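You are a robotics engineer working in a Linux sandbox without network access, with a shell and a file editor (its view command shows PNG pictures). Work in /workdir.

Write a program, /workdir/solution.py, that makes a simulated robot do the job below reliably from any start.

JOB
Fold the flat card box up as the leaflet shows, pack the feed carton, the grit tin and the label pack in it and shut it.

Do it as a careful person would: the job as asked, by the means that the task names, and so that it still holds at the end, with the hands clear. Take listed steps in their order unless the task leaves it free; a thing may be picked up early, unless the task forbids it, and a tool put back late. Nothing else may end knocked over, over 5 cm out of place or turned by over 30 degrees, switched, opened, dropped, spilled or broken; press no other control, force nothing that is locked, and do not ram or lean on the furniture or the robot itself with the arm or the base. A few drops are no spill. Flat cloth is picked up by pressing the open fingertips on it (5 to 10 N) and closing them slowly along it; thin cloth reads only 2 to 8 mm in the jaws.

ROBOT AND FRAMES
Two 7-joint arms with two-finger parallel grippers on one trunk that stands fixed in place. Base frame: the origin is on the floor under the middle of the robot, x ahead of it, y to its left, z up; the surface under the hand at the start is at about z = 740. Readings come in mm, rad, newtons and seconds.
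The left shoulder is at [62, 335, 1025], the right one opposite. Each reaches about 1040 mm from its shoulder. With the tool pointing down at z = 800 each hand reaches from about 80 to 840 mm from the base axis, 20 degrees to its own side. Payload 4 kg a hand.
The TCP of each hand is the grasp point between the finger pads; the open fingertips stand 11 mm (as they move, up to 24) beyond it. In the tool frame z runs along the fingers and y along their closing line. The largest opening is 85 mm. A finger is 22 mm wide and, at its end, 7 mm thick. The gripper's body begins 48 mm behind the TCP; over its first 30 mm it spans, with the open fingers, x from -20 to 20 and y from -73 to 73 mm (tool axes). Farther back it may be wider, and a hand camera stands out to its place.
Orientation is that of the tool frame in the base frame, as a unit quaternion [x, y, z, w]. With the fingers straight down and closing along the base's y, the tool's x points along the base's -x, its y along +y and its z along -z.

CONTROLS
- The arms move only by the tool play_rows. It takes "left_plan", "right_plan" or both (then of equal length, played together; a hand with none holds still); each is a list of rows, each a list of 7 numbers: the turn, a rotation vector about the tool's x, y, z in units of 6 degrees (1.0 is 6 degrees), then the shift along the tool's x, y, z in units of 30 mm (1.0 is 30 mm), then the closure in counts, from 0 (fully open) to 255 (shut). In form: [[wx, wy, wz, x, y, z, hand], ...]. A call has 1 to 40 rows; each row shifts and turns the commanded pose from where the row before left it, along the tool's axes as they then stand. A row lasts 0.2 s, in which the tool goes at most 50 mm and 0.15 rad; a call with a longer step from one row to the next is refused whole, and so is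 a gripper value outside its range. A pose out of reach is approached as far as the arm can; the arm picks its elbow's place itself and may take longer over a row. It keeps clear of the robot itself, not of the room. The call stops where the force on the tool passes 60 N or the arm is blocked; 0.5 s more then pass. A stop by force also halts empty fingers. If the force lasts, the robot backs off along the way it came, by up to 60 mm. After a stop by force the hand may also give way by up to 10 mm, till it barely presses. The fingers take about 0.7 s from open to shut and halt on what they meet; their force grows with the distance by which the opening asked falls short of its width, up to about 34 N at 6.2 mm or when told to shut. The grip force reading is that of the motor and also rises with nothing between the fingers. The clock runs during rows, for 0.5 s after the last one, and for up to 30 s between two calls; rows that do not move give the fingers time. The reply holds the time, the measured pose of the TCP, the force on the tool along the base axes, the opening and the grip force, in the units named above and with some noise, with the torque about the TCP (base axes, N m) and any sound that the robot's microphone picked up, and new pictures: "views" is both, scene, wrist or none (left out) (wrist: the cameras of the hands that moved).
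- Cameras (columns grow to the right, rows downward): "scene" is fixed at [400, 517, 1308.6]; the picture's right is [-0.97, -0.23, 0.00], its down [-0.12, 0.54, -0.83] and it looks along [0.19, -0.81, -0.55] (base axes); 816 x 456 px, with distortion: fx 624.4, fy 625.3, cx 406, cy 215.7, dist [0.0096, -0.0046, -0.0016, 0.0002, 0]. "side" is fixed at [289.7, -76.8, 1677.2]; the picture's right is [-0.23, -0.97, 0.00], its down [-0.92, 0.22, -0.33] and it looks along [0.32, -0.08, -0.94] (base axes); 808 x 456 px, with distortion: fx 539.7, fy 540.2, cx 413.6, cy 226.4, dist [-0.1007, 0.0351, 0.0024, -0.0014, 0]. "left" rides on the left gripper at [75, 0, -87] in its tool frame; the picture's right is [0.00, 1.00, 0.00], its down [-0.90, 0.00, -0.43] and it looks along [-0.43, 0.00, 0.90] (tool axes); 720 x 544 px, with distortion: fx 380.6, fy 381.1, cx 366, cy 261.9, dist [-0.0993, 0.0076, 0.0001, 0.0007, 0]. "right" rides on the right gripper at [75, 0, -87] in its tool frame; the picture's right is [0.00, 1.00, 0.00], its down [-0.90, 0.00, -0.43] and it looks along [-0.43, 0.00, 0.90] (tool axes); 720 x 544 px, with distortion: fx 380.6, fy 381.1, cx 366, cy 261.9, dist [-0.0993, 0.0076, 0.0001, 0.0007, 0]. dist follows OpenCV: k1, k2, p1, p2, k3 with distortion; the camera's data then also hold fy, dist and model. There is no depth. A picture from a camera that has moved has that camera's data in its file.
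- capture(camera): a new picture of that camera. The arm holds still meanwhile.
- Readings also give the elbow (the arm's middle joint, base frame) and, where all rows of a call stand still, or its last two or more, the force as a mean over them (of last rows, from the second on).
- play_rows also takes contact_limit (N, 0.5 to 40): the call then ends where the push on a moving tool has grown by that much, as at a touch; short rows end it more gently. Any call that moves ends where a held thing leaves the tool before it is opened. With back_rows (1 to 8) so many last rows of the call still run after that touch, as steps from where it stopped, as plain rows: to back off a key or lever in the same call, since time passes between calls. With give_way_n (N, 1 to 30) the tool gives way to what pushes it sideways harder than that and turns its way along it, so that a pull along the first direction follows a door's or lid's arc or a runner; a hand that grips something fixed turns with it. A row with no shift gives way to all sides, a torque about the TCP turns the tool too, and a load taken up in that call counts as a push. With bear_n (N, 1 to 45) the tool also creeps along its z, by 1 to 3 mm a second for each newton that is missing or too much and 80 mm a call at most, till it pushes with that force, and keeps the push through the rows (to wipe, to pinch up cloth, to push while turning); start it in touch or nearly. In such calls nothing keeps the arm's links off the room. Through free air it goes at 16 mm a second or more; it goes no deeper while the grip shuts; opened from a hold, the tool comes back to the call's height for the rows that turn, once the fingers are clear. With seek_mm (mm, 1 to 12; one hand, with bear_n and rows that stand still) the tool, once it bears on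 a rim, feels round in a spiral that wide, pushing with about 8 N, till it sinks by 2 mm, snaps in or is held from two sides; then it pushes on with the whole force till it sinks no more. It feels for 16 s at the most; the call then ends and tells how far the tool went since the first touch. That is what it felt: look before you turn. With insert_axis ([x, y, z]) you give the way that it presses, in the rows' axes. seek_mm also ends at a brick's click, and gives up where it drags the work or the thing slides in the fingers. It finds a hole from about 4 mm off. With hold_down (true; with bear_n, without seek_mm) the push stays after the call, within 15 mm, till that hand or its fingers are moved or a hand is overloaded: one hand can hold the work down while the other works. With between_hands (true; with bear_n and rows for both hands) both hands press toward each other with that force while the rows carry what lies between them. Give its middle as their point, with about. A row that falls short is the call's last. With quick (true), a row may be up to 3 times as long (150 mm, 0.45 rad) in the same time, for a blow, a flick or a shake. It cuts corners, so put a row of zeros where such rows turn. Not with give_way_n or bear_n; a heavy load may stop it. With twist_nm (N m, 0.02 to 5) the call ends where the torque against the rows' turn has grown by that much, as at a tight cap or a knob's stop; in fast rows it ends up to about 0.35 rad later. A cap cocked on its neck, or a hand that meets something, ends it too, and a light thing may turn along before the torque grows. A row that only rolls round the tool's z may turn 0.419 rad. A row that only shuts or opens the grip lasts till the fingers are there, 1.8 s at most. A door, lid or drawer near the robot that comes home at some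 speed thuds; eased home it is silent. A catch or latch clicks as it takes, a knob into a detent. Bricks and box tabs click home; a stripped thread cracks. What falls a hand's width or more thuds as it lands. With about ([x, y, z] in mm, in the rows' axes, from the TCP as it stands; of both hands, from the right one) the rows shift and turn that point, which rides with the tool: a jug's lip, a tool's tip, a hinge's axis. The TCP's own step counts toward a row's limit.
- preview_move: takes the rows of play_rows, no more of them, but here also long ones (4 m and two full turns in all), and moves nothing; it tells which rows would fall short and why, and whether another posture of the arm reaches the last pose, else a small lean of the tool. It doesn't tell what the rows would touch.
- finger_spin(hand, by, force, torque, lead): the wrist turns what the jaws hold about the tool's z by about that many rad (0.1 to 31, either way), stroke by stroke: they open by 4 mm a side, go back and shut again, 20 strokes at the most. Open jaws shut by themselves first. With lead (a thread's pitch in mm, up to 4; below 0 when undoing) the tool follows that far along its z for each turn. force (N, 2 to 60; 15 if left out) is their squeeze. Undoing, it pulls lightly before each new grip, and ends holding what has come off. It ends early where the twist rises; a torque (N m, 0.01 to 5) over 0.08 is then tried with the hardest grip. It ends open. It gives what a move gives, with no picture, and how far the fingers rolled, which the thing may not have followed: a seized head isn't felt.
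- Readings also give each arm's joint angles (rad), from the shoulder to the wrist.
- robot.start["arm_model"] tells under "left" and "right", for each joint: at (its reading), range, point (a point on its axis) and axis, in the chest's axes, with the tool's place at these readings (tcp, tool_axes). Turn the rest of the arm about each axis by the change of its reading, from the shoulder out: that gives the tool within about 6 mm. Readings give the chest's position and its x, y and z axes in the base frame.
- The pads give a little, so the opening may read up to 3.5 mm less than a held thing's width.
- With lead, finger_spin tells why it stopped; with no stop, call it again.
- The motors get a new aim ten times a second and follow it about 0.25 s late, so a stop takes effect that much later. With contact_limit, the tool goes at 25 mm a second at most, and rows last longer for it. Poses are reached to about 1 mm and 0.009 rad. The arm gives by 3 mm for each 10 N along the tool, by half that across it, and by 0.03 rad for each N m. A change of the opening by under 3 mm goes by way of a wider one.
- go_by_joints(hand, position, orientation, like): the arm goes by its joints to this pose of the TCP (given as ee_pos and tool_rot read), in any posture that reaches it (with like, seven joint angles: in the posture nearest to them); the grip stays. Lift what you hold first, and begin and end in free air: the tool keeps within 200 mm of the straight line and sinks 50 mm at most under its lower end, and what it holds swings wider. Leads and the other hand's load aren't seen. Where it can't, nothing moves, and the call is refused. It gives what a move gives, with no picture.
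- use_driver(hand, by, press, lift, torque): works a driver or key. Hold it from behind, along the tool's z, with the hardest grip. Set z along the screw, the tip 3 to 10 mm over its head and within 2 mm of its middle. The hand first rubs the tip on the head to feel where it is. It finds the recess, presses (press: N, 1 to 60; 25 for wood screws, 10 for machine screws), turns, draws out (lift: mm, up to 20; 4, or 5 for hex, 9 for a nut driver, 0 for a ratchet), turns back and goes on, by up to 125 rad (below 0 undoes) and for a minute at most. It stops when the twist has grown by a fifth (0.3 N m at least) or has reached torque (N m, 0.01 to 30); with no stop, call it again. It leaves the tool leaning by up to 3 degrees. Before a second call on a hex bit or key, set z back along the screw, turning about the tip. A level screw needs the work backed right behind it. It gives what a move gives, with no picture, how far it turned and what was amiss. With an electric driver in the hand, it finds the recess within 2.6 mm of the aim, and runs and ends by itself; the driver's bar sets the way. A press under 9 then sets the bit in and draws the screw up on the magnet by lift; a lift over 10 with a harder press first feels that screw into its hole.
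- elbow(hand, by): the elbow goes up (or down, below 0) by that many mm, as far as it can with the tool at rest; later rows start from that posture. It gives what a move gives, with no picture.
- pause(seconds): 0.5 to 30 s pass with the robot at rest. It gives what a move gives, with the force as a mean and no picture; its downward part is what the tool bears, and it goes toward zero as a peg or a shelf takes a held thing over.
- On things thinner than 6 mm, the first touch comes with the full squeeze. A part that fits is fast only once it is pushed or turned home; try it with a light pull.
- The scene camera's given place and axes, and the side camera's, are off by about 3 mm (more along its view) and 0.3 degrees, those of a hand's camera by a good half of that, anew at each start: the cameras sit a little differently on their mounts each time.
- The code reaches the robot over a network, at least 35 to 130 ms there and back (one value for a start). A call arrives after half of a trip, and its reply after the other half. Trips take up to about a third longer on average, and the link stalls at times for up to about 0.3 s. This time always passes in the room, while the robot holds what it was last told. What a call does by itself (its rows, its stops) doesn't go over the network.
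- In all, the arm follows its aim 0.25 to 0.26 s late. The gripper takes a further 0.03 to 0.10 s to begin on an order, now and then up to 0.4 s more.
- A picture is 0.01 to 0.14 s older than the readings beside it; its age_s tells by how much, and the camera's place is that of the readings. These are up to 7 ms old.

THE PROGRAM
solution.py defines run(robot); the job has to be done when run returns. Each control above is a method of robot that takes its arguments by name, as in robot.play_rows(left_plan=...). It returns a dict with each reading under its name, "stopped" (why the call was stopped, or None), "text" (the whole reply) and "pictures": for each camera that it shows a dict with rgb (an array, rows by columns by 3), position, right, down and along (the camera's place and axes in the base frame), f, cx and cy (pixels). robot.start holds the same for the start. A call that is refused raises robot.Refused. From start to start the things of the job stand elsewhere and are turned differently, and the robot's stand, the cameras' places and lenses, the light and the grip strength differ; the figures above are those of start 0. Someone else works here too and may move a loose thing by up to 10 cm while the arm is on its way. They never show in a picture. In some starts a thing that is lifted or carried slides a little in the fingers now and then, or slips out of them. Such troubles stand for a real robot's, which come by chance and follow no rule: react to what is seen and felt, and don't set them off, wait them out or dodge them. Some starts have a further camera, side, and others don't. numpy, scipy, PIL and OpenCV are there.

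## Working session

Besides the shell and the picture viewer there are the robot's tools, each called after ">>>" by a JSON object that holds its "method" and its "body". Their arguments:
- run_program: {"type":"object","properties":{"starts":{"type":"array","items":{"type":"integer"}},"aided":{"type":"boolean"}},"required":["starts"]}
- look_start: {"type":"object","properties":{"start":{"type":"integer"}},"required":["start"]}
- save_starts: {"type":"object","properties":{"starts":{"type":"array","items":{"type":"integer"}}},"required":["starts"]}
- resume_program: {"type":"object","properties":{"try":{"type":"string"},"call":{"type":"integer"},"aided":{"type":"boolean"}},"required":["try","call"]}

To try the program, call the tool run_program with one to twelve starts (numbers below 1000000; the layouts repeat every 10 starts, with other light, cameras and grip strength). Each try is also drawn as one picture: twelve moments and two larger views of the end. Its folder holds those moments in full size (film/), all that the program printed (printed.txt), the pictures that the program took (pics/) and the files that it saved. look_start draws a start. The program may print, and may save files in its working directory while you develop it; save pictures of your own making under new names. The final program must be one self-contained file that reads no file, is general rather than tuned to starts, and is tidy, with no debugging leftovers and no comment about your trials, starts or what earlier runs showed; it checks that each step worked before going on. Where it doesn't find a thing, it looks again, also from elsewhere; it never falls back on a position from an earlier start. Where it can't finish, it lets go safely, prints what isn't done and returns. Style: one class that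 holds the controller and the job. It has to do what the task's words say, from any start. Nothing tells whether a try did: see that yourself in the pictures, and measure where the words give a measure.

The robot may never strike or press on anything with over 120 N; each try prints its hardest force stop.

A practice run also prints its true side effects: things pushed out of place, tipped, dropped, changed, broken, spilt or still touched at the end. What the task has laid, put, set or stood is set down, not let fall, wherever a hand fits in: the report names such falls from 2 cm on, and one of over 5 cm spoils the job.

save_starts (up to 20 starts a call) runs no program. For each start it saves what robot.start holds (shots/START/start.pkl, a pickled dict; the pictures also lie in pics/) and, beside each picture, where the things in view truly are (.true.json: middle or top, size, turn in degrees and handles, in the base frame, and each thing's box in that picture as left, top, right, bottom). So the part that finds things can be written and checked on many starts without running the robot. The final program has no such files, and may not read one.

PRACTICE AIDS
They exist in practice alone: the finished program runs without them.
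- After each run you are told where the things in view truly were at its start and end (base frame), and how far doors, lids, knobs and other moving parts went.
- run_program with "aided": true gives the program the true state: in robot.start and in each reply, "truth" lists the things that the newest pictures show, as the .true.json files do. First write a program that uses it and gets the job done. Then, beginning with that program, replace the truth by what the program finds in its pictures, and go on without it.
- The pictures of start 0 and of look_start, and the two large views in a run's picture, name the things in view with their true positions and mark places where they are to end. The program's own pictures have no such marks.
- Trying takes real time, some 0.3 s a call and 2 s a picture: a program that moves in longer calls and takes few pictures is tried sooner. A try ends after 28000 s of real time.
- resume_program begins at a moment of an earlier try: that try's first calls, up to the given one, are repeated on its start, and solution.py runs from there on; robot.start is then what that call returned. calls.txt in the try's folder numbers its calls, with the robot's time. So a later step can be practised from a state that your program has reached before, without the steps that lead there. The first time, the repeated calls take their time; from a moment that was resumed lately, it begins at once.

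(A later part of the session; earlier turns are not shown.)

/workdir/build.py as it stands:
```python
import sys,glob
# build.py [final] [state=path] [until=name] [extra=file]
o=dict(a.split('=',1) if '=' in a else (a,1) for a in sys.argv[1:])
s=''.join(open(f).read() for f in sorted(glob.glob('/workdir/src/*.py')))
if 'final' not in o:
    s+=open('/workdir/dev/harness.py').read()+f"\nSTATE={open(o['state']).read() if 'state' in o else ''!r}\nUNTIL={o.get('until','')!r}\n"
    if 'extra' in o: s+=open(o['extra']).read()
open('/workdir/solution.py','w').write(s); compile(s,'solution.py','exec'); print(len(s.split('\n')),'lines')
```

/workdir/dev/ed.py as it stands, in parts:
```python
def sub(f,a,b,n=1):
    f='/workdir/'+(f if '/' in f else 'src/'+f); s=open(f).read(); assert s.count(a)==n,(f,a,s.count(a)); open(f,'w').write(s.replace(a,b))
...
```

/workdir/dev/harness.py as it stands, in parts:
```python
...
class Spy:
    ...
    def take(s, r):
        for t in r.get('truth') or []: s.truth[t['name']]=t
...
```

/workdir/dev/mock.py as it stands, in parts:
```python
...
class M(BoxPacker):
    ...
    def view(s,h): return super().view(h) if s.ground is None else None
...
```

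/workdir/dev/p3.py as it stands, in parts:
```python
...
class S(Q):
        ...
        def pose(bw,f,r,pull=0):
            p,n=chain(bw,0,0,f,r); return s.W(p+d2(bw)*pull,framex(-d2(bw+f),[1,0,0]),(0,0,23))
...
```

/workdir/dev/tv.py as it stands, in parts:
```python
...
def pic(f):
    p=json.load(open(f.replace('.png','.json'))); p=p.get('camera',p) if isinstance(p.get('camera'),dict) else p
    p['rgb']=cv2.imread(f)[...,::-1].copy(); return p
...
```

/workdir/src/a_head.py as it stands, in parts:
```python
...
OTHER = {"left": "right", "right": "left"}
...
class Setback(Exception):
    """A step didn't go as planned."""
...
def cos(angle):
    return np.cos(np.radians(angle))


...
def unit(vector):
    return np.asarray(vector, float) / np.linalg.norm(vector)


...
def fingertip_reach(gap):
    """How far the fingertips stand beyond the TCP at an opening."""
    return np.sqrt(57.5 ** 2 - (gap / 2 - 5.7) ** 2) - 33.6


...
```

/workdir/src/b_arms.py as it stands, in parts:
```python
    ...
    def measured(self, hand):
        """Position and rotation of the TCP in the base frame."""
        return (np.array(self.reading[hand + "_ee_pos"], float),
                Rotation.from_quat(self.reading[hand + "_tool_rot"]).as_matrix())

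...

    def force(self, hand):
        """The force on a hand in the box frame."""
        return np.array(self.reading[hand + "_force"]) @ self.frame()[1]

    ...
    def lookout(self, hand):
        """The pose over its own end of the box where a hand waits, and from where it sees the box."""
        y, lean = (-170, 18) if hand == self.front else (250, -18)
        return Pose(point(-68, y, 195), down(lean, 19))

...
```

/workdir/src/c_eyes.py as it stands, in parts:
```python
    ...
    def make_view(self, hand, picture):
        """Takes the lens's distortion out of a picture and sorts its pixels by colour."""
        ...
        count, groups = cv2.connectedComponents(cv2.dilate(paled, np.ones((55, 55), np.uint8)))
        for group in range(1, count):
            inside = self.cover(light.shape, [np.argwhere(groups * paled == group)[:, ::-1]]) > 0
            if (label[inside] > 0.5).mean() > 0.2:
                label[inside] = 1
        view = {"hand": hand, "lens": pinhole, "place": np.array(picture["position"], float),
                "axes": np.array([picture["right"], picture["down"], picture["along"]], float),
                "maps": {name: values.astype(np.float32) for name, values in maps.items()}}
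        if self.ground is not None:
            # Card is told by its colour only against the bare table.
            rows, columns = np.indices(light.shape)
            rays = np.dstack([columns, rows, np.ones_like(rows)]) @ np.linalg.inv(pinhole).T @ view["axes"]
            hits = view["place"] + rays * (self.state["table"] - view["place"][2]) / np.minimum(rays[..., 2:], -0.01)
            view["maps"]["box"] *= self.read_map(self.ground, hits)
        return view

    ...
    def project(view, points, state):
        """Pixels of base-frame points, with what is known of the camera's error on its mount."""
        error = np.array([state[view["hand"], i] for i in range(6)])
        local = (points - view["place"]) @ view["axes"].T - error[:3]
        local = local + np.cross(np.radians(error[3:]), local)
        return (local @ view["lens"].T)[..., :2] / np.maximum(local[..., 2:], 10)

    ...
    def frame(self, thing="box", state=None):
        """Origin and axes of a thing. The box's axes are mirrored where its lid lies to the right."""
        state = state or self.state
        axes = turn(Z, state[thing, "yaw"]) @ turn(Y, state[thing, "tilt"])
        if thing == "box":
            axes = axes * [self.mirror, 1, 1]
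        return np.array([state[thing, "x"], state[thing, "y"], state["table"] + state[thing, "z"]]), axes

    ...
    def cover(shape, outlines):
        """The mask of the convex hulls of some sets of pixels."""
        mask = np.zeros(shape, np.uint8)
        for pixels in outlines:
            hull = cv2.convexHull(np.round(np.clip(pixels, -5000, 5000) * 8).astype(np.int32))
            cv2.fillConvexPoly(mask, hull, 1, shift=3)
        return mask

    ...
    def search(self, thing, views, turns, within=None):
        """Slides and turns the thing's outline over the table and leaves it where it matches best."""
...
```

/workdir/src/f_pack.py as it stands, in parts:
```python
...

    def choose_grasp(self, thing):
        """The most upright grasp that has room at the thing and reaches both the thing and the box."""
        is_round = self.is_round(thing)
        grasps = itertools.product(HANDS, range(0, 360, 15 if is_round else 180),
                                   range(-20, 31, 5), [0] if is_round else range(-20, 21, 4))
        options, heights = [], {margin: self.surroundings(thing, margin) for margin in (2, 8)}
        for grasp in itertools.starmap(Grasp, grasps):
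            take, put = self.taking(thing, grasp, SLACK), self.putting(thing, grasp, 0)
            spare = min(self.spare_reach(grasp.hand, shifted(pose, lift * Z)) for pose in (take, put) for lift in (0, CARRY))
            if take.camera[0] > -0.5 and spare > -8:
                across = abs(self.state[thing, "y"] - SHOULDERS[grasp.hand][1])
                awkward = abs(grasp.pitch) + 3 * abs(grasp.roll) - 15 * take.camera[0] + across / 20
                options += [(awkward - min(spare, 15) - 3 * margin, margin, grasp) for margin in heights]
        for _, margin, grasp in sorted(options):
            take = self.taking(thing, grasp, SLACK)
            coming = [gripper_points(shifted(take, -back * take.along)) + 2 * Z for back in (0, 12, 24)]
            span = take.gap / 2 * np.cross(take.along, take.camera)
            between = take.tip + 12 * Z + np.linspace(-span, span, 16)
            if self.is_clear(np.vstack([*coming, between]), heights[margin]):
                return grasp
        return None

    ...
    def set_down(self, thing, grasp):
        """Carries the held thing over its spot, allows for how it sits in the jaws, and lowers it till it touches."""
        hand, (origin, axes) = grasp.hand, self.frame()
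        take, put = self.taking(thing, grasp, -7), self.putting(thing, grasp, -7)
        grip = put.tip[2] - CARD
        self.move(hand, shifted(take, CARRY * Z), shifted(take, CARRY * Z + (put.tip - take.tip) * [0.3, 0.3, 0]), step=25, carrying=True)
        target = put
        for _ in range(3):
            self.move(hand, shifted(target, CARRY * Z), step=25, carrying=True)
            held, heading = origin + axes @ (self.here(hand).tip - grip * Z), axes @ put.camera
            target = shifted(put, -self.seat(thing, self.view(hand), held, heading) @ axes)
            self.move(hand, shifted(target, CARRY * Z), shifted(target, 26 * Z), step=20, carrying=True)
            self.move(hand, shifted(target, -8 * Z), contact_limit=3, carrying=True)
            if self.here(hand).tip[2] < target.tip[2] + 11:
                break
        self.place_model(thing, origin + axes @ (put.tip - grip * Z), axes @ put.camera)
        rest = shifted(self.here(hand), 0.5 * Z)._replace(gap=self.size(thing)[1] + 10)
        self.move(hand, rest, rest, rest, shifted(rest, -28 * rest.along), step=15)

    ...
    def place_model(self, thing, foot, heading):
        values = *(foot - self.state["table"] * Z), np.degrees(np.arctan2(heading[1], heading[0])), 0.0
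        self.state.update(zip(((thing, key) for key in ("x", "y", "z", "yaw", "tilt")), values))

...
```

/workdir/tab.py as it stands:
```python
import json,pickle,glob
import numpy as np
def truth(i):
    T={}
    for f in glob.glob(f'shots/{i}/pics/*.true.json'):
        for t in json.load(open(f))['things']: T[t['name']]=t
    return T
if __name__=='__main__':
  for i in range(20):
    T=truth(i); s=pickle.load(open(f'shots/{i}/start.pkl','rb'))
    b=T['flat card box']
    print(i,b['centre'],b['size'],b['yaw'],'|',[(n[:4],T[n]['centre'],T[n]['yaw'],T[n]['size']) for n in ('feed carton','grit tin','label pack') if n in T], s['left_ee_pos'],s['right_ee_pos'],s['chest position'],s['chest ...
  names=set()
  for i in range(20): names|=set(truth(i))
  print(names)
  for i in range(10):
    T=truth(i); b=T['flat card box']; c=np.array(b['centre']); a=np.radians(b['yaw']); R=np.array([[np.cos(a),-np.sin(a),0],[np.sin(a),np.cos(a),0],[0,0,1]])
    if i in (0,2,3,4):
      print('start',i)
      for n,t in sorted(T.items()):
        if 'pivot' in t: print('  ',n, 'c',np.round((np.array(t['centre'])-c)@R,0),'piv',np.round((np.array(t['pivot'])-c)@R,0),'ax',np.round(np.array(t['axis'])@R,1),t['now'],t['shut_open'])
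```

View /tmp/s.png

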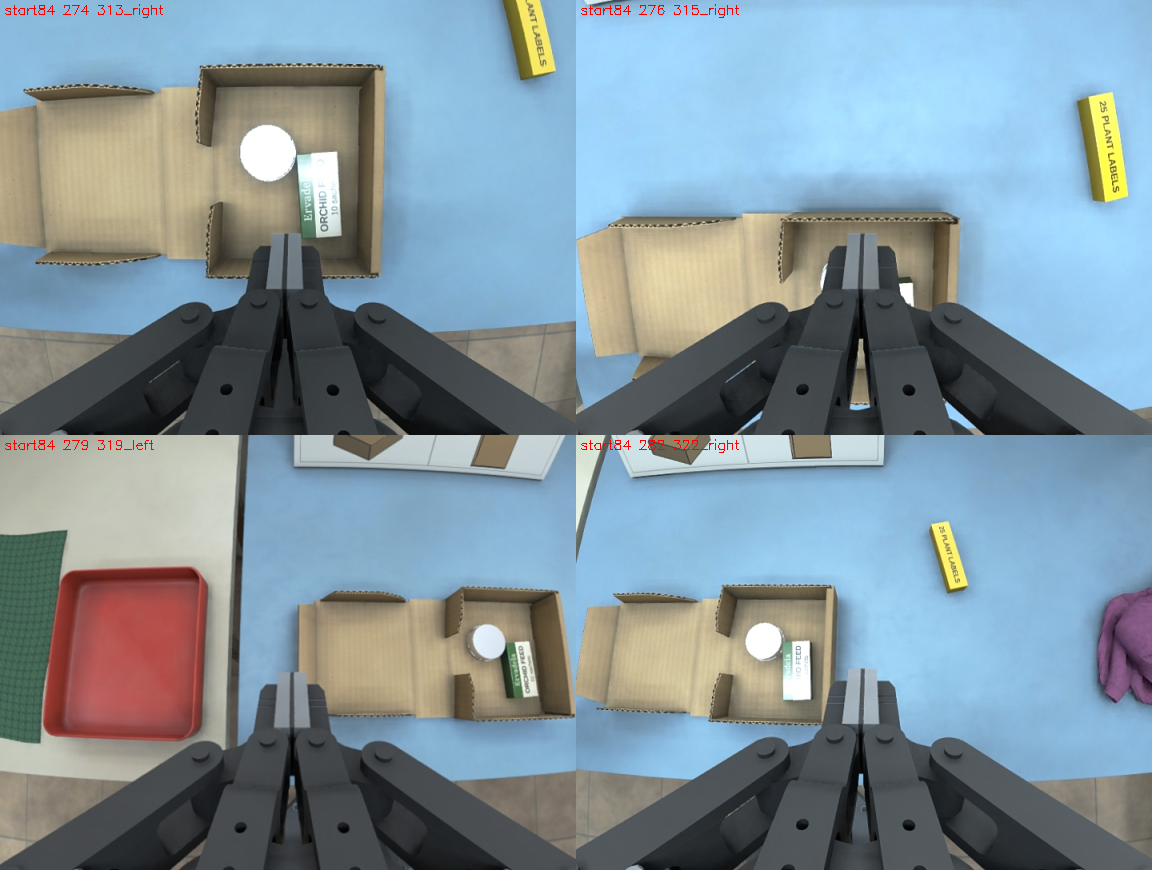

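```bash
cd /workdir && for d in runs/056_* runs/057_*; do python3 - "$d" <<'E'
import sys,re
d=sys.argv[1]; L=open(d+'/log.txt').read().splitlines()
yaw=[l for l in L if ' end [' in l][0]; y=float(re.search(r'end \[([^\]]*)\]',yaw).group(1).split()[2])
import math
front='r' if math.cos(math.radians(y))>0 else 'l'
out=[];last=None
for l in L:
    m=re.search(r'pick_up (\w) tip\[([^\]]*)\]',l)
    if m and (last is None or int(l.split()[0])>last+3):
        t=list(map(float,m.group(2).split())); out.append(f"{'F' if m.group(1)==front else 'B'}({t[0]:.0f},{t[1]:.0f})")
    if m: last=int(l.split()[0])
print(d[5:],' '.join(out))
E
done; cat dev/t_drop.py; cat dev/ed.py
```

```text
056_start21 B(240,153) B(189,258) F(204,9)
056_start30 B(152,268) F(244,130) F(284,-25)
056_start31 B(239,154) B(187,261) F(204,11) F(18,24) F(22,22)
056_start32 F(184,-188) F(287,-172) F(264,-96) F(291,-18)
056_start33 F(253,-222) F(165,-135) B(244,82)
056_start34 B(212,255) F(241,48) F(146,-227)
056_start35 B(169,274) B(189,167) F(117,-183)
056_start36 F(282,-89) B(194,106) B(132,325)
056_start37 F(220,-229) B(207,47) F(287,-134)
056_start38 F(176,-137) F(196,-59) B(194,49)
056_start39 F(168,-132) B(118,-33) B(143,111)
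057_start40 B(170,169) F(163,-1) F(108,-154)
057_start41 B(238,155) B(184,261) F(201,-71)
057_start42 F(178,-177) F(278,-162) F(286,-6)
057_start43 F(254,-219) F(165,-133) B(166,-73) B(248,81)
057_start44 B(212,259) F(244,48) F(148,-229)
057_start45 B(166,276) B(169,277) B(190,168) F(117,-182)
057_start46 F(322,-224) B(276,46) B(178,201)
057_start47 F(221,-230) B(212,48) F(291,-139)
057_start48 F(179,-137) F(197,-60) B(198,50)
057_start49 F(142,-122) B(117,-17) B(170,120)
057_start50 B(153,269) F(245,129) F(285,-29)
057_start59 F(142,-128) B(125,76) B(199,108)
__name__='x'; exec(open('dev/drops.py').read())
from multiprocessing import Pool
def one(a):
    run,thing,call,c,yaw,tilt,st,fs,box=a
    b=load(st,box); O,A=b.frame(); b.strayed={thing}; b.state[thing,'z']=0
    vs=[view(b,f) for _,f in (fs[:3] if run<'059' else fs[1:5])]; qs=[]; fit=b.fit
    def f(*a,**k):
        q=fit(*a,**k); qs.append((int(b.state[thing,'stance']),round(q,2))); return q
    b.fit=f; t=time.time()
    r=b.locate(thing,vs); o,ax=b.frame(thing); mid=(o+ax[:,2]*b.size(thing)[2]/2-O)@A
    ims=[]
    for v in vs[:3]:
        px=b.project(v,O+A@c,b.state).astype(int); im=draw(b,v,[thing]); m=grey(v['maps'][b.colour(thing)])
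        ims+= [cv2.getRectSubPix(i,(130,130),tuple(map(float,px))) for i in (im,m)]
    return f"{run[9:]} {thing[:5]} t{tilt} {c} -> {r} st{b.state[thing,'stance']:.0f} err{mid-c} yaw{(b.state[thing,'yaw']-box[2]-yaw+90)%180-90:.0f} tilt{b.state[thing,'tilt']:.0f} "+' '.join(f'{s}:{q}' for s,q in qs if q>.4),np.hstack(ims),tilt or c[2]>10
import __main__; __main__.one=one; one.__module__='__main__'
with Pool(2) as p: R_=p.map(one,[d for d in drops(sys.argv[1]) if (d[5] or d[3][2]>10) and (len(sys.argv)<3 or sys.argv[2] in d[1])])
for l,_,_ in R_: print(l)
ims=[i for _,i,k in R_ if k]; ims+=[ims[0]*0]*(len(ims)%2)
cv2.imwrite('pics/s.png',np.vstack([np.hstack(ims[i:i+2]) for i in range(0,len(ims),2)]))
def sub(f,a,b,n=1):
    f='/workdir/'+(f if '/' in f else 'src/'+f); s=open(f).read(); assert s.count(a)==n,(f,a,s.count(a)); open(f,'w').write(s.replace(a,b))
def between(f,a,b,new):
    f='/workdir/'+(f if '/' in f else 'src/'+f); s=open(f).read(); i=s.index(a); j=s.index(b,i+1) if b else len(s); open(f,'w').write(s[:i]+new+s[j:])
```

```bash
cd /workdir && awk '$1>=208 && $1<=336' runs/060_start82/log.txt | grep -v "travel" | cut -c1-190
```

```text
208   let_go l tip[ -1.2 159.4  22.6] d[-0.8 -0.6 -0.5] F[ 0.3  0.5 -0.5] g0.0
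210 look r () True q1.00 [539.  -42.2 198.2]  err -0.7 -1.1 yaw 0.2 fw=90/90 wt=85/81 iw=95/98 fl=57/58 ns=90/89 nfe=90/90 nbe=93/94 nw=93/91 fs=90/89 ffe=90/90 fbe=93/93 fw=92/91
210 grasp Grasp(hand='left', spin=180, pitch=0, roll=0)
212 locate feed carton True q0.96 [668.2 166.3   0.  -80.2   0.    0. ] ([669.0, 166.0, 749.0], 99.0, 0) [ 187.9 -157.7    0. ]
213   pick_up l tip[ 189.  -158.    29.3] d[ 1.1 -0.3 -0.2] F[-0.2  0.3  0.2] g49.3
214   pick_up l tip[ 188.2 -158.8    0.1] d[ 0.3 -1.  -1.4] F[-0.3  0.5  0.2] g49.3
215   pick_up l tip[ 188.1 -158.7    0.9] d[ 0.3 -0.9 -0.6] F[-0.5 -0.1 -0.2] g39.3
216   pick_up l tip[ 188.2 -158.8   -0.1] d[ 0.3 -1.  -0.5] F[-0.  -0.6 -0.1] g36.1
216 ARMED feed carton 13 19
217   set_down l tip[ 122.8 -114.    62.7] d[-0.3 -0.5  1.2] F[ 0.2 -0.6 -0.8] g36.1
219   set_down l tip[ 21.7 -44.7  64.4] d[ 49.6 -34.6  -0.1] F[-0.1 -0.   0.1] g28.6
220         truth  fl[0.7 1.1 2. ] y-0 t0 fe[ 50.2 -43.7  43. ] y13 t86 gr[ 293.3 -139.5    9. ] y-22 t0 la[300.3  24.9   9. ] y71 t0
220 RETREAT <run_path>.Setback: INDUCED: the held thing left the tool
221   retreat r tip[-77.1 260.4 221.8] d[-1.8 -1.3  1.2] F[-0.2 -0.8 -0.3] g0.0
223   retreat l tip[ 22.1 -45.6  94.8] d[ 0.4 -0.9  0.5] F[-0.5  0.3  0.3] g38.7
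225 look r () True q0.99 [539.2 -42.3 198.2]  err -0.6 -0.9 yaw 0.2 fw=90/90 wt=85/81 iw=95/98 fl=57/58 ns=90/89 nfe=90/90 nbe=93/94 nw=93/91 fs=90/89 ffe=90/90 fbe=93/93 fw=92/91
235 locate feed carton False q0.26 [668.2 166.3   0.  -80.2   0.    0. ] ([573.0, 15.0, 783.0], 31.0, 86) [ 187.7 -157.9    0. ]
235 locate grit tin True q1.00 [772.2 181.9   0.    0.3   0.    0. ] ([774.0, 182.0, 749.0], 176.0, 0) [ 291.4 -140.2    0. ]
235 locate label pack True q0.92 [829.7  29.1   0.  -90.5   0.    0. ] ([832.0, 28.0, 749.0], 89.0, 0) [298.3  22.9   0. ]
237 look r () True q0.99 [539.1 -42.2 198.2]  err -0.6 -1.0 yaw 0.2 fw=90/90 wt=85/81 iw=95/98 fl=57/58 ns=90/89 nfe=90/90 nbe=93/94 nw=93/91 fs=90/89 ffe=90/90 fbe=93/93 fw=92/91
237 grasp Grasp(hand='left', spin=180, pitch=0, roll=0)
239 locate feed carton False q-1.00 [668.2 166.3   0.  -80.2   0.    0. ] ([573.0, 15.0, 783.0], 31.0, 86) [ 187.7 -157.9    0. ]
241 locate feed carton True q0.40 [ 582.7   -2.2    0.1 -181.5    3.7    0. ] ([573.0, 15.0, 783.0], 31.0, 86) [ 53.9 -24.4   0.1]
241 grasp Grasp(hand='right', spin=180, pitch=0, roll=-20)
244 locate feed carton True q0.00 [ 555.6   50.    21.4 -199.8    4.3    0. ] ([573.0, 15.0, 783.0], 31.0, 86) [ 44.4 -82.5  21.4]
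244 grasp Grasp(hand='left', spin=180, pitch=-20, roll=20)
247 locate feed carton True q0.00 [ 543.5   14.2    3.6 -156.6    1.9    1. ] ([573.0, 15.0, 783.0], 31.0, 86) [ 21.8 -52.3   3.6]
247 grasp None
247 grasp None
247 grasp None
247 grasp None
247 grasp None
247 grasp Grasp(hand='right', spin=180, pitch=10, roll=-20)
247 way [-7.2 21.9  0. ]
250   hold r tip[  0.3 169.2   7.3] d[ 0.3 -0.8  1.4] F[ 0.4 -0.1  0. ] g0.1
251   bear r tip[  0.5 169.4   6.5] d[ 0.5 -0.6  3.6] F[ 0.2 -1.5  3.7] g0.1
252   bear r tip[  0.5 169.5   6.4] d[ 0.4 -3.5 12.7] F[-5.8 -4.  20.2] g0.1
253   bear r tip[  0.5 169.5   6.3] d[ 5.2 -1.1 11.5] F[ 2.7 -1.3 17.6] g0.1
255    ! stopped in row 2 (left hand): the force on the tool changed by as much as was asked; the commanded pose now lies on the row's line, as far along as the tool got
255   drag_clear l tip[ 20.3 -49.7  51.1] d[ 0.8 -1.4 26.5] F[-0.1 -0.3 -0.2] g0.1 oF[ 0.3 -0.4  0.5]
256         truth  fl[0.6 1.  2. ] y-0 t0 fe[ 50.  -43.8  43. ] y13 t87 gr[ 293.1 -139.7    9. ] y-22 t0 la[300.2  24.7   9. ] y71 t0
257   bear l tip[ 19.6 -49.2  49.5] d[-0.7  0.5  1.4] F[-1.2  0.7  2.9] g0.1 oF[1.5 0.1 0.4]
258   bear l tip[ 18.1 -48.2  47.9] d[-1.2  0.9  1.2] F[-1.   0.6  2. ] g0.1 oF[ 0.5 -0.3  0.9]
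259   bear l tip[ 16.7 -48.   45.8] d[-1.6  0.6  0.9] F[-2.1 -0.1  3.2] g0.1 oF[0.2 0.2 0.7]
260   bear l tip[ 15.  -47.4  44.1] d[-1.6  1.3  0.5] F[-1.3 -0.1  2.3] g0.1 oF[-0.2  0.   1.9]
261   bear l tip[ 13.7 -47.4  42.4] d[-1.8  1.3  0.5] F[-1.6  0.2  4. ] g0.1 oF[0.2 1.  1.1]
262   bear l tip[ 12.3 -46.3  41.1] d[-1.8  2.3  0.2] F[-1.2  0.4  3.4] g0.1 oF[ 0.7 -0.5  1.1]
263   bear l tip[ 11.8 -46.1  39.4] d[-1.2  2.2 -0.2] F[-0.4 -0.3  2.2] g0.1 oF[-0.5 -0.2  0.5]
264   bear l tip[ 10.7 -46.7  38.2] d[-2.   1.9  0.3] F[-0.1  0.7  1.1] g0.1 oF[-0.1 -1.1  0.4]
264 RETREAT <run_path>.Setback: nothing to bear on
265   retreat l tip[  8.8 -45.9  68.1] d[-1.9  0.8 -0.1] F[-0.5  0.4 -0.2] g0.1
267   retreat r tip[ -0.1 191.   27.6] d[-0.2 -0.  -0.1] F[-0.3 -0.4 -0.6] g0.1
269 look r () True q1.00 [539.8 -43.  198.1]  err -1.1 -0.4 yaw 0.1 fw=90/90 wt=85/81 iw=95/98 fl=47/46 ns=90/89 nfe=90/90 nbe=93/94 nw=93/91 fs=90/89 ffe=90/90 fbe=93/93 fw=92/91
279 locate feed carton False q0.24 [ 543.5   14.2    3.6 -156.6    1.9    1. ] ([575.0, 13.0, 783.0], 29.0, 90) [ 21.3 -53.3   3.6]
279 locate grit tin True q1.00 [772.  182.    0.    0.3   0.    0. ] ([774.0, 182.0, 749.0], 176.0, 0) [ 290.5 -141.8    0. ]
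279 locate label pack True q0.97 [829.7  29.2   0.  -90.3   0.    0. ] ([832.0, 28.0, 749.0], 89.0, 0) [298.   21.3   0. ]
281 look r () True q1.00 [539.7 -42.9 198.1]  err -1.2 -0.5 yaw 0.1 fw=90/90 wt=85/81 iw=95/98 fl=46/46 ns=90/89 nfe=90/90 nbe=93/94 nw=93/91 fs=90/89 ffe=90/90 fbe=93/93 fw=92/91
281 grasp None
281 grasp None
281 grasp None
281 grasp None
281 grasp None
281 grasp None
281 grasp None
281 grasp None
281 grasp None
281 grasp Grasp(hand='right', spin=180, pitch=0, roll=-20)
281 way [ 3.7 24.6  0. ]
283   hold r tip[ -2.5 170.7   7.7] d[-2.4  0.7  1.7] F[-0.7 -0.   0.3] g0.1
284   bear r tip[ -3.2 170.3   6.4] d[-3.   0.3  3.5] F[-0.3 -0.3  2.4] g0.1
285   bear r tip[ -3.  170.3   6.4] d[-2.6 -3.7 13.6] F[-6.6 -3.5 20.9] g0.1
286   bear r tip[ -3.  170.4   6.3] d[ 2.7 -1.3 12.2] F[ 5.7 -3.1 15.2] g0.1
287   bear r tip[ -3.  170.4   6.3] d[-2.1 -0.6 14.3] F[-3.4 -0.8 20.4] g0.1
289    ! stopped in row 2 (left hand): the force on the tool changed by as much as was asked; the commanded pose now lies on the row's line, as far along as the tool got
289   drag_clear l tip[ 23.  -47.7  52.3] d[ 2.3  1.4 27.7] F[-0.3  0.2  0.4] g0.1 oF[-1.6  1.   1.8]
290         truth  fl[1.2 0.5 1. ] y-0 t0 fe[ 51.8 -41.9  43. ] y11 t90 gr[ 292.5 -141.1    9. ] y-22 t0 la[299.8  23.3   9. ] y71 t0
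291   bear l tip[ 22.  -47.9  50.2] d[-1.  -0.2  0.9] F[-0.8  0.3  2.4] g0.1 oF[-0.6  0.3  1.3]
292   bear l tip[ 20.8 -47.3  47.6] d[-1.5  0.2 -0.1] F[-1.5  0.   2.1] g0.1 oF[0.3 0.5 1.3]
293   bear l tip[ 18.9 -49.1  44.6] d[-2.1 -1.7 -1.4] F[-1.3 -0.2  1.7] g0.1 oF[-0.   0.1  0.3]
294   bear l tip[ 17.7 -47.9  43.5] d[-3.4 -0.4  0.5] F[-1.8  0.3  3.2] g0.1 oF[0.3 0.2 0.1]
295   bear l tip[ 16.7 -48.4  42.2] d[-2.8 -1.2  0.6] F[-2.  -0.9  4.8] g0.1 oF[-0.7  0.5  0.6]
296   bear l tip[ 15.3 -48.9  40.5] d[-2.5 -0.9 -0.4] F[0.2 1.  1.7] g0.1 oF[-0.4  0.4  0.6]
297   bear l tip[ 15.2 -48.   40.1] d[-2.6 -0.1  2.2] F[-1.6  0.6  5.3] g0.1 oF[ 0.6 -0.3 -0.2]
298   drag_clear l tip[ 18.8 -24.3  35.9] d[-2.7 -0.9 -2. ] F[-0.2  0.8 -1.2] g0.1 oF[-0.7  0.5  1.9]
299         truth  fl[5.3 0.8 1. ] y-1 t0 fe[ 57.5 -40.   44. ] y13 t90 gr[ 292.5 -141.1    9. ] y-22 t0 la[299.8  23.3   9. ] y71 t0
300   drag_clear l tip[ 16.  -25.1  74. ] d[-2.9 -0.8 -1.9] F[0.9 0.6 0.3] g0.1 oF[ 0.2 -1.1  1. ]
301         truth  fl[5.3 0.8 1. ] y-1 t0 fe[ 57.5 -40.   44. ] y13 t90 gr[ 292.5 -141.1    9. ] y-22 t0 la[299.8  23.3   9. ] y71 t0
302   let_go r tip[ -2.4 170.4  26.2] d[ 0.5 -0.2 -0.4] F[ 0.4 -1.   0.3] g0.1
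305 look l () True q0.97 [544.2 -42.6 197.2]  err -1.0 0.4 yaw 0.2 fw=90/90 wt=85/81 iw=95/98 fl=43/44 ns=90/89 nfe=90/90 nbe=93/94 nw=93/91 fs=90/89 ffe=90/90 fbe=93/93 fw=92/91
307 locate feed carton True q0.96 [ 577.4   22.8   49.6 -202.4  -23.9    0. ] ([582.0, 13.0, 784.0], 31.0, 90) [ 51.1 -52.7  49.6]
307 grasp Grasp(hand='left', spin=180, pitch=0, roll=0)
309 locate feed carton False q0.16 [ 577.4   22.8   49.6 -202.4  -23.9    0. ] ([582.0, 13.0, 784.0], 31.0, 90) [ 51.1 -52.7  49.6]
310   pick_up l tip[ 49.3 -52.7  78.4] d[-1.8  0.  -0.7] F[ 0.9 -0.1 -0.3] g48.6
311    ! stopped in row 1 (left hand): the force on the tool changed by as much as was asked; the commanded pose now lies on the row's line, as far along as the tool got
311   pick_up l tip[ 49.8 -52.7  53.1] d[-1.4  0.   2. ] F[-0.9  0.2  0.7] g48.6
312   pick_up l tip[ 50.2 -52.6  53.5] d[-0.8  0.1 -1.6] F[0.1 0.3 1.1] g39.8
313   pick_up l tip[ 50.  -52.8  53.3] d[-0.9 -0.  -0.7] F[ 0.3 -0.1  3. ] g29.2
314   pick_up l tip[ 50.  -52.6  53.3] d[-0.9  0.1  0. ] F[-1.1  0.1  2.4] g18.7
315   set_down l tip[ 27.3 -41.9 113.6] d[ 0.1  0.7 -1.5] F[ 0.2  0.2 -0.4] g18.7
316   set_down l tip[-27.5 -20.   65.3] d[ 0.6 -0.9  0.8] F[0.2 0.5 0. ] g18.7
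317 inhand [4.3 1.8 0. ]
318   set_down l tip[-34.  -18.6  40.8] d[-1.8  2.1 10.3] F[-3.6 -0.4 13.5] g17.8
319    ! stopped in row 1 (left hand): the force on the tool changed by as much as was asked; the commanded pose now lies on the row's line, as far along as the tool got
319   set_down l tip[-33.7 -19.3  40.6] d[-1.4  1.4 44.1] F[-0.5 -0.4 -0.2] g17.8
320   set_down l tip[-31.9 -23.3  64.9] d[ 0.5 -2.2  0.4] F[-0.4  0.1  0.1] g17.8
321 inhand [0.8 1.4 0. ]
322   set_down l tip[-27.1 -20.7  40.1] d[ 1.7 -0.2  9.6] F[-1.8 -2.1 18.7] g17.8
323    ! stopped in row 1 (left hand): the force on the tool changed by as much as was asked; the commanded pose now lies on the row's line, as far along as the tool got
323   set_down l tip[-27.2 -21.2  40.3] d[ 1.6 -0.6 43.8] F[-0.3  0.2  0.5] g17.8
324   set_down l tip[-28.4 -22.7  65.4] d[ 0.4 -2.1  0.9] F[-0.7 -0.4  0.5] g17.8
325 inhand [0.8 1.2 0. ]
326   set_down l tip[-28.8 -22.2  40.2] d[ 0.  -1.9  9.7] F[-1.8 -3.3 15.3] g17.8
327    ! stopped in row 1 (left hand): the force on the tool changed by as much as was asked; the commanded pose now lies on the row's line, as far along as the tool got
327   set_down l tip[-28.6 -22.1  40.3] d[ 0.1 -1.8 43.8] F[-0.5 -0.3  1.6] g17.8
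328   set_down l tip[-29.1 -22.5  67.5] d[-0.3 -0.6 -1.3] F[-1.  -1.1 -0.1] g28.0
330    ! stopped in row 1 (left hand): the force on the tool changed by as much as was asked; the commanded pose now lies on the row's line, as far along as the tool got
330   push_to_spot l tip[-27.7  21.9  52.2] d[ 0.2 28.3 42.2] F[-0.7 -0.6 -0.2] g18.1
331   push_to_spot l tip[-28.3  10.4  71.9] d[-0.3  0.4  1.9] F[0.2 0.8 0.2] g18.1
333 look r () True q1.00 [553.  -38.6 195.3]  err -0.6 -1.6 yaw 0.3 fw=90/90 wt=85/79 iw=95/100 fl=44/44 ns=90/89 nfe=90/90 nbe=93/93 nw=93/91 fs=90/89 ffe=90/90 fbe=93/93 fw=92/91
333 locate feed carton False q-1.00 [553.  -38.6   3.   15.3   0.    1. ] ([454.0, 112.0, 956.0], -166.0, 72) [0. 0. 3.]
334    ! stopped in row 6 (left hand): the force on the tool changed by as much as was asked; the commanded pose now lies on the row's line, as far along as the tool got
334   transfer l tip[ -80.9 -163.3    7.3] d[0.9 0.8 7.3] F[-0.4  0.4 -0.1] g18.1
334 RETREAT <run_path>.Setback: it doesn't lie at its spot
335   retreat r tip[-79.8 262.7 222. ] d[-0.8 -0.1 -0.3] F[-0.   0.1  0. ] g0.1
```

```bash
cd /workdir && python3 - <<'E'
exec(open('dev/ed.py').read())
sub('c_eyes.py','''        if self.ground is not None:
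            # Card is told''','''        view["maps"]["metal"] *= 1 - self.cover(light.shape, [self.project(view, pad, self.state) for pad in self.pads(hand)])
        if self.ground is not None:
            # Card is told''')
sub('b_arms.py','''    def force(self, hand):''','''    def pads(self, hand):
        """The corners of a hand's two finger pads in the base frame."""
        (position, rotation), half = self.measured(hand), self.reading[hand + "_finger_gap"] / 2
        tip = fingertip_reach(2 * half)
        corners = np.array(list(itertools.product((-13, 13), (half - 1, half + 10), (tip - 45, tip + 2))))
        return [position + corners * (1, side, 1) @ rotation.T for side in (-1, 1)]

    def force(self, hand):''')
sub('f_pack.py','''    def choose_grasp(self, thing):''','''    def keeps_apart(self, hand, pose):
        """Whether a hand at a pose stays clear of the other one where that waits."""
        apart = pose.tip - 250 * pose.along - self.lookout(OTHER[hand]).tip
        return np.hypot(max(apart[0], 0), max(apart[1] if hand == self.back else -apart[1], 0)) > 115

    def choose_grasp(self, thing):''')
sub('f_pack.py','''if take.camera[0] > -0.5 and spare > -8:''','''if take.camera[0] > -0.5 and spare > -8 and self.keeps_apart(grasp.hand, take):''')
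sub('f_pack.py','''                break
        self.place_model(thing, origin + axes @ (put.tip''','''                break
        else:
            raise Setback("it doesn't come down on the box's floor")
        self.place_model(thing, origin + axes @ (put.tip''')
E
cat dev/drops.py; cat dev/mock.py | head -80
```

```text
exec(open('dev/tv.py').read())
import re
def drops(pattern='058_*'):
    """(run, thing, call, true box-frame centre, yaw, tilt, state file, pictures of the next attempt)"""
    for d in sorted(glob.glob('runs/'+pattern)):
        run=d[5:]; P=open(d+'/printed.txt').read(); pm=picmap(run); L=open(d+'/log.txt').read().split('\n')
        for m in re.finditer(r'DROP (\w+ \w+) \(array\(\[(.*?)\]\), (?:np.float64\()?([-\d.]+)\)?, (\d+)\)\n.*\n +at call (\d+)',P):
            call=int(m[5]); fs=[(c,f) for c,f in pm.items() if c>call and ('left' in f or 'right' in f)]
            box=[l for l in L if ' look ' in l and int(l.split()[0])>call][0]
            box=np.array(re.search(r'\[(.*?)\]',box)[1].split(),float)
            yield run,m[1],call,np.array(m[2].split(','),float),float(m[3]),int(m[4]),state_before(run,call),fs[:5],box
def load(st,box):
    b=new(st); b.state.update(zip([('box',k) for k in ('x','y','yaw')],box)); return b
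if __name__=='__main__':
    for run,thing,call,c,yaw,tilt,st,fs,box in drops():
        if thing!='grit tin' : continue
        b=load(st,box); O,A=b.frame()
        for cl,f in fs[:3]:
            v=view(b,f); rgb=cv2.GaussianBlur(v['bgr'][...,::-1].astype(np.float32),(0,0),.7); tr,tg,tl=b.table_colour[v['hand']]
            red,green=np.moveaxis(-np.diff(np.log(rgb+8),axis=2),2,0); warm=(red-tr+green-tg)/.7; hue=red-tr-green+tg; light=rgb.max(axis=2)/tl
            def at(p):
                px=b.project(v,O+A@p,b.state)[None,None]
                return np.array([b.sample(m.astype(np.float32),px)[0,0] for m in (warm,hue,light)])
            np.set_printoptions(precision=2)
            top=c+[0,0,25 if 60<tilt<120 else 9]
            print(run[4:],tilt,cl,'top',at(top if tilt else top+[22,0,0]),'side',at(c+[-25,0,0]),'card',at(point(0,180,3)),'tab',np.round([tr,tg,tl],2))
exec(open('dev/tv.py').read())
import sys
class Refused(Exception): pass
class Fake:
    Refused=Refused
    def __init__(s,i):
        s.start=pickle.load(open(f'shots/{i}/start.pkl','rb')); s.r={k:v for k,v in s.start.items() if k!='pictures'}; s.r.update(text='',stopped=None); s.i=i; s.t=0; s.n=0; s.low={}
        s.p={h:(np.array(s.r[h+'_ee_pos'],float),Rotation.from_quat(s.r[h+'_tool_rot']).as_matrix()) for h in HANDS}
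    def out(s):
        s.n+=1
        for h in HANDS: s.r[h+'_ee_pos']=s.p[h][0]; s.r[h+'_tool_rot']=Rotation.from_matrix(s.p[h][1]).as_quat()
        return dict(s.r)
    def go_by_joints(s,hand,position,orientation,like):
        s.p[hand]=np.array(position),Rotation.from_quat(orientation).as_matrix(); s.t+=4; return s.out()
    def pause(s,seconds): s.t+=seconds; return s.out()
    def play_rows(s,**k):
        for h in HANDS:
            for row in k.get(h+'_plan',[]):
                p,R_=s.p[h]; d=np.array(row[3:6])*30; w=np.radians(np.array(row[:3])*6)
                assert np.linalg.norm(d)<=50 and np.linalg.norm(w)<=0.15
                s.p[h]=p+R_@d,R_@cv2.Rodrigues(w)[0]; s.r[h+'_finger_gap']=85.5-row[6]*0.335+(7 if s.b.holding else 0); s.t+=0.2
                wr=s.p[h][0]-310*s.p[h][1][:,2]; dist=np.linalg.norm(wr-SHOULDERS[h]); a=s.low.get(h,(999,0)); s.low[h]=(min(a[0],dist),max(a[1],dist))
        s.t+=0.6; return s.out()
    def capture(s,camera):
        s.n+=1; return {'pictures':{camera:pic([f for f in sorted(glob.glob(f'runs/049_start{s.i}/pics/00[6-9]_*.png')) if camera in f][0])}}
class M(BoxPacker):
    holding=False
    def calibrate(s,v): s.park(*HANDS)
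    def view(s,h): return super().view(h) if s.ground is None else None
    def fit(s,*a,**k): return super().fit(*a,**k) if s.ground is None else 0
    def locate(s,t,v,within=None):
        if s.ground is None: return super().locate(t,v,within)
        return within!=85 or t in s.inside and (s.state.update({(t,'x'):s.placed(point(*SPOTS[t],0)[None])[0,0],(t,'y'):s.placed(point(*SPOTS[t],0)[None])[0,1]}) or True)
    def find_box(s,v,*c): return True
    def bear(s,*a): pass
    def force(s,h): return np.array([0,0,5.])+(14*sys._getframe(1).f_locals['out'] if sys._getframe(1).f_code.co_name=='lift_edge' else 0)
    def press_tabs(s,*a): super().press_tabs(*a); s.clicks=2
    def pick_up(s,t,g):
        s.holding=True; print('     ',t,g,s.taking(t,g,0).tip); super().pick_up(t,g); s.holding=False; s.inside.add(t)
    def choose_place(s,st,w):
        t=time.time(); p=super().choose_place(st,w)
        if p is not None or s.stage_fits(st,np.array([[s.state['box',k] for k in ('x','y','yaw')]]),s.heights(s.found,4))[0]<0: print('      place',st,p,round(time.time()-t,1))
        return p
    def attempt(s,name,*a):
        s.robot.low={}; r=super().attempt(name,*a)
        w={h:np.round(v).tolist() for h,v in s.robot.low.items() if v[0]<275 or v[1]>722}
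        if w: print('  ',name,w)
        return r
for i in map(int,sys.argv[1:]):
    r=Fake(i); b=M(r); r.b=b; b.inside=set(); print('layout',i); b.run(); print('   calls',r.n,'t',round(r.t))
```

```bash
cd /workdir && cat dev/tv.py | head -40; python3 build.py && (time python3 dev/mock.py 0 1 2 3 4 > /tmp/m1.txt 2>&1 & python3 dev/mock.py 5 6 7 8 9 > /tmp/m2.txt 2>&1; wait); cat /tmp/m1.txt /tmp/m2.txt | cut -c1-140
```

```text
import sys,pickle,time,json,glob,base64,zlib; sys.path.insert(0,'.')
from tab import truth
exec(''.join(open(f).read() for f in sorted(glob.glob('src/*.py'))))
np.set_printoptions(precision=1,suppress=True,linewidth=200)
class R:
    start=pickle.load(open('shots/1/start.pkl','rb'))
def new(state=None):
    b=BoxPacker(R)
    if state: b.__dict__.update(pickle.loads(zlib.decompress(base64.b64decode(open(state).read())))[1])
    for t in ['box',*ITEMS]: b.state.setdefault((t,'stance'),0); b.state.setdefault((t,'tilt'),0)
    return b
def pic(f):
    p=json.load(open(f.replace('.png','.json'))); p=p.get('camera',p) if isinstance(p.get('camera'),dict) else p
    p['rgb']=cv2.imread(f)[...,::-1].copy(); return p
def view(b,f):
    p=pic(f); v=b.make_view('left' if 'left' in f else 'right',p)
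    lens=np.array([[p["f"],0,p["cx"]],[0,p.get("fy",p["f"]),p["cy"]],[0,0,1]])
    v['bgr']=cv2.undistort(np.ascontiguousarray(p['rgb'][...,::-1]),lens,np.array(p['dist'],float),None,v['lens']); return v
def draw(b,v,things,im=None):
    im=v['bgr'].copy() if im is None else im
    for t in things:
        for part in b.solids(t):
            cv2.polylines(im,[cv2.convexHull(np.round(np.clip(b.project(v,part,b.state),-5000,5000)*8).astype(np.int32))],True,(255,0,255),1,cv2.LINE_AA,3)
    return im
def grey(m): return cv2.cvtColor((np.clip(m*127+128,0,255)).astype(np.uint8),cv2.COLOR_GRAY2BGR)
def picmap(run):
    calls=[int(l.split()[0]) for l in open(f'runs/{run}/calls.txt') if l.strip().endswith('capture')]
    fs=[f for f in sorted(glob.glob(f'runs/{run}/pics/*.png')) if '/000_' not in f]
    assert len(calls)==len(fs),(len(calls),len(fs))
    return dict(zip(calls,fs))
def state_before(run,call):
    return [f for f in sorted(glob.glob(f'runs/{run}/state_*.txt')) if int(f[-8:-4])<=call][-1]
1525 lines
layout 0
      place far side [ 510. -280.  384.] 0.3
   locking the front wall {'right': [260.0, 675.0]}
      place back ears [ 440. -182.  348.] 0.1
   folding the near back ear {'right': [267.0, 518.0]}
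   folding the far back ear {'left': [375.0, 742.0]}
   folding the far wing {'right': [268.0, 449.0]}
      feed carton Grasp(hand='left', spin=0, pitch=0, roll=0) [151.8 271.8   1.5]
   packing the feed carton {'right': [268.0, 470.0]}
      grit tin Grasp(hand='right', spin=345, pitch=0, roll=0) [243.4 131.2   1.5]
   packing the grit tin {'right': [268.0, 705.0]}
      label pack Grasp(hand='right', spin=0, pitch=0, roll=0) [285.7 -24.9   1.5]
   packing the label pack {'right': [268.0, 679.0]}
   raising the lid {'right': [268.0, 369.0]}
   shutting the lid {'right': [268.0, 419.0]}
The box is folded, packed and shut.
   calls 217 t 543
layout 1
      place wings [520. -42.   0.] 0.3
      feed carton Grasp(hand='left', spin=0, pitch=0, roll=-8) [245.2 152.    5. ]
      grit tin Grasp(hand='left', spin=0, pitch=0, roll=0) [190.3 259.9   1.5]
      label pack Grasp(hand='right', spin=180, pitch=15, roll=0) [206.   17.8   4.3]
The box is folded, packed and shut.
   calls 206 t 514
layout 2
      place far side [550. -56. 198.] 0.2
   folding the far side {'right': [454.0, 731.0]}
   folding the far back ear {'right': [488.0, 723.0]}
   folding the far wing {'right': [488.0, 729.0]}
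      feed carton Grasp(hand='left', spin=180, pitch=0, roll=0) [ 181.7 -173.8    1.5]
      grit tin Grasp(hand='left', spin=0, pitch=5, roll=0) [ 285.9 -156.2    2.5]
      label pack Grasp(hand='left', spin=180, pitch=-15, roll=20) [293.8   7.4  11.2]
The box is folded, packed and shut.
   calls 214 t 536
layout 3
      place far side [ 530. -154.  192.] 0.5
   folding the far front ear {'left': [414.0, 736.0]}
      feed carton Grasp(hand='left', spin=0, pitch=0, roll=0) [ 235.  -243.5    1.5]
   packing the feed carton {'left': [414.0, 733.0]}
      grit tin Grasp(hand='left', spin=15, pitch=0, roll=0) [ 154.4 -149.6    1.5]
   packing the grit tin {'left': [414.0, 729.0]}
      label pack Grasp(hand='right', spin=180, pitch=0, roll=16) [260.3  60.9   7. ]
The box is folded, packed and shut.
   calls 215 t 540
layout 4
      place far side [530. -84.   0.] 0.4
   locking the front wall {'right': [272.0, 523.0]}
   folding the far back ear {'left': [366.0, 731.0]}
      feed carton Grasp(hand='left', spin=0, pitch=0, roll=0) [215.1 255.5   1.5]
   packing the feed carton {'left': [366.0, 724.0]}
      grit tin Grasp(hand='right', spin=15, pitch=15, roll=0) [250.9  47.9   4.3]
      label pack Grasp(hand='right', spin=0, pitch=0, roll=0) [ 144.7 -230.3    1.5]
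The box is folded, packed and shut.
   calls 210 t 524
layout 5
      place front wall [520. -70. 360.] 0.3
   locking the front wall {'right': [275.0, 517.0]}
      feed carton Grasp(hand='left', spin=0, pitch=0, roll=0) [208.5 263.4   1.5]
      grit tin Grasp(hand='left', spin=0, pitch=5, roll=0) [220.  153.9   2.5]
      label pack Grasp(hand='right', spin=0, pitch=0, roll=0) [ 110.5 -187.5    1.5]
The box is folded, packed and shut.
   calls 210 t 524
layout 6
      place far side [530.  56. 192.] 0.4
   folding the far back ear {'right': [424.0, 743.0]}
      feed carton Grasp(hand='left', spin=0, pitch=0, roll=8) [287.6 -86.4   5. ]
      grit tin Grasp(hand='right', spin=15, pitch=20, roll=0) [249.3 181.4   5.3]
      label pack Grasp(hand='right', spin=0, pitch=0, roll=0) [138.9 323.    1.5]
The box is folded, packed and shut.
   calls 210 t 524
layout 7
      place far side [550. -28. 186.] 0.4
   folding the far side {'right': [374.0, 733.0]}
      feed carton Grasp(hand='left', spin=0, pitch=0, roll=0) [ 161.1 -189.2    1.5]
      grit tin Grasp(hand='right', spin=15, pitch=10, roll=0) [216.6  81.7   3.4]
      label pack Grasp(hand='left', spin=0, pitch=0, roll=12) [ 254.1 -113.9    5.7]
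The box is folded, packed and shut.
   calls 214 t 530
layout 8
   folding the far side {'right': [365.0, 725.0]}
      feed carton Grasp(hand='left', spin=0, pitch=0, roll=0) [ 184.4 -131.7    1.5]
   packing the feed carton {'left': [380.0, 722.0]}
      grit tin Grasp(hand='left', spin=315, pitch=10, roll=0) [203.9 -52.1   3.4]
      label pack Grasp(hand='right', spin=0, pitch=10, roll=0) [199.1  47.3   3.4]
The box is folded, packed and shut.
   calls 207 t 515
layout 9
      place front wall [530. -28. 168.] 0.3
      feed carton Grasp(hand='left', spin=0, pitch=0, roll=0) [ 144.5 -126.8    1.5]
      grit tin Grasp(hand='right', spin=345, pitch=0, roll=0) [130.4 -18.    1.5]
      label pack Grasp(hand='right', spin=0, pitch=0, roll=0) [199.8 111.8   1.5]
The box is folded, packed and shut.
   calls 210 t 520
real	0m23.577s
user	0m22.309s
sys	0m0.964s
```

```bash
cd /workdir && python3 - <<'E'
exec(open('dev/ed.py').read())
sub('dev/tv.py',"""    p=pic(f); v=b.make_view(""","""    p=pic(f); h='left' if 'left' in f else 'right'; C=np.array([[0,1,0],unit([-.9,0,-.43]),unit([-.43,0,.9])]); Rt=np.array([p['right'],p['down'],p['along']]).T@C
    b.reading={**b.reading,h+'_ee_pos':np.array(p['position'])-Rt@[75,0,-87],h+'_tool_rot':Rotation.from_matrix(Rt).as_quat(),h+'_finger_gap':0.1}
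    v=b.make_view(""")
E
time python3 dev/t_drop.py '060_*' tin | cut -c1-220
```

```text
80 grit  t83 [42.5 -7.3 27. ] -> True st1 err[ 2.6  0.6 -0.6] yaw-3 tilt0 1:0.89
82 grit  t180 [ 147.6 -114.9    9. ] -> True st2 err[-2.1 -0.5  0.9] yaw37 tilt0 2:0.91 0:0.5
84 grit  t180 [18.9 19.  12. ] -> True st2 err[ 0.6  0.8 -0.6] yaw61 tilt0 2:0.87 0:0.52 0:0.45
85 grit  t87 [95.  35.  23.9] -> True st1 err[-1.9 -1.1  1.3] yaw0 tilt0 1:0.87 0:0.5 0:0.44
86 grit  t91 [91.7 39.8 24.8] -> True st1 err[1.1 0.1 0.4] yaw3 tilt0 1:0.85 0:0.55 0:0.5
87 grit  t140 [24.6 -6.6 24.9] -> False st0 err[179.9  79.5 -15.9] yaw21 tilt0 2:0.53 0:0.47 0:0.5
89 grit  t31 [56.5  3.1 23.1] -> True st0 err[  1.5   2.7 -12.8] yaw76 tilt0 0:0.61 0:0.62 0:0.6
real	0m11.276s
user	0m17.661s
sys	0m2.284s
```

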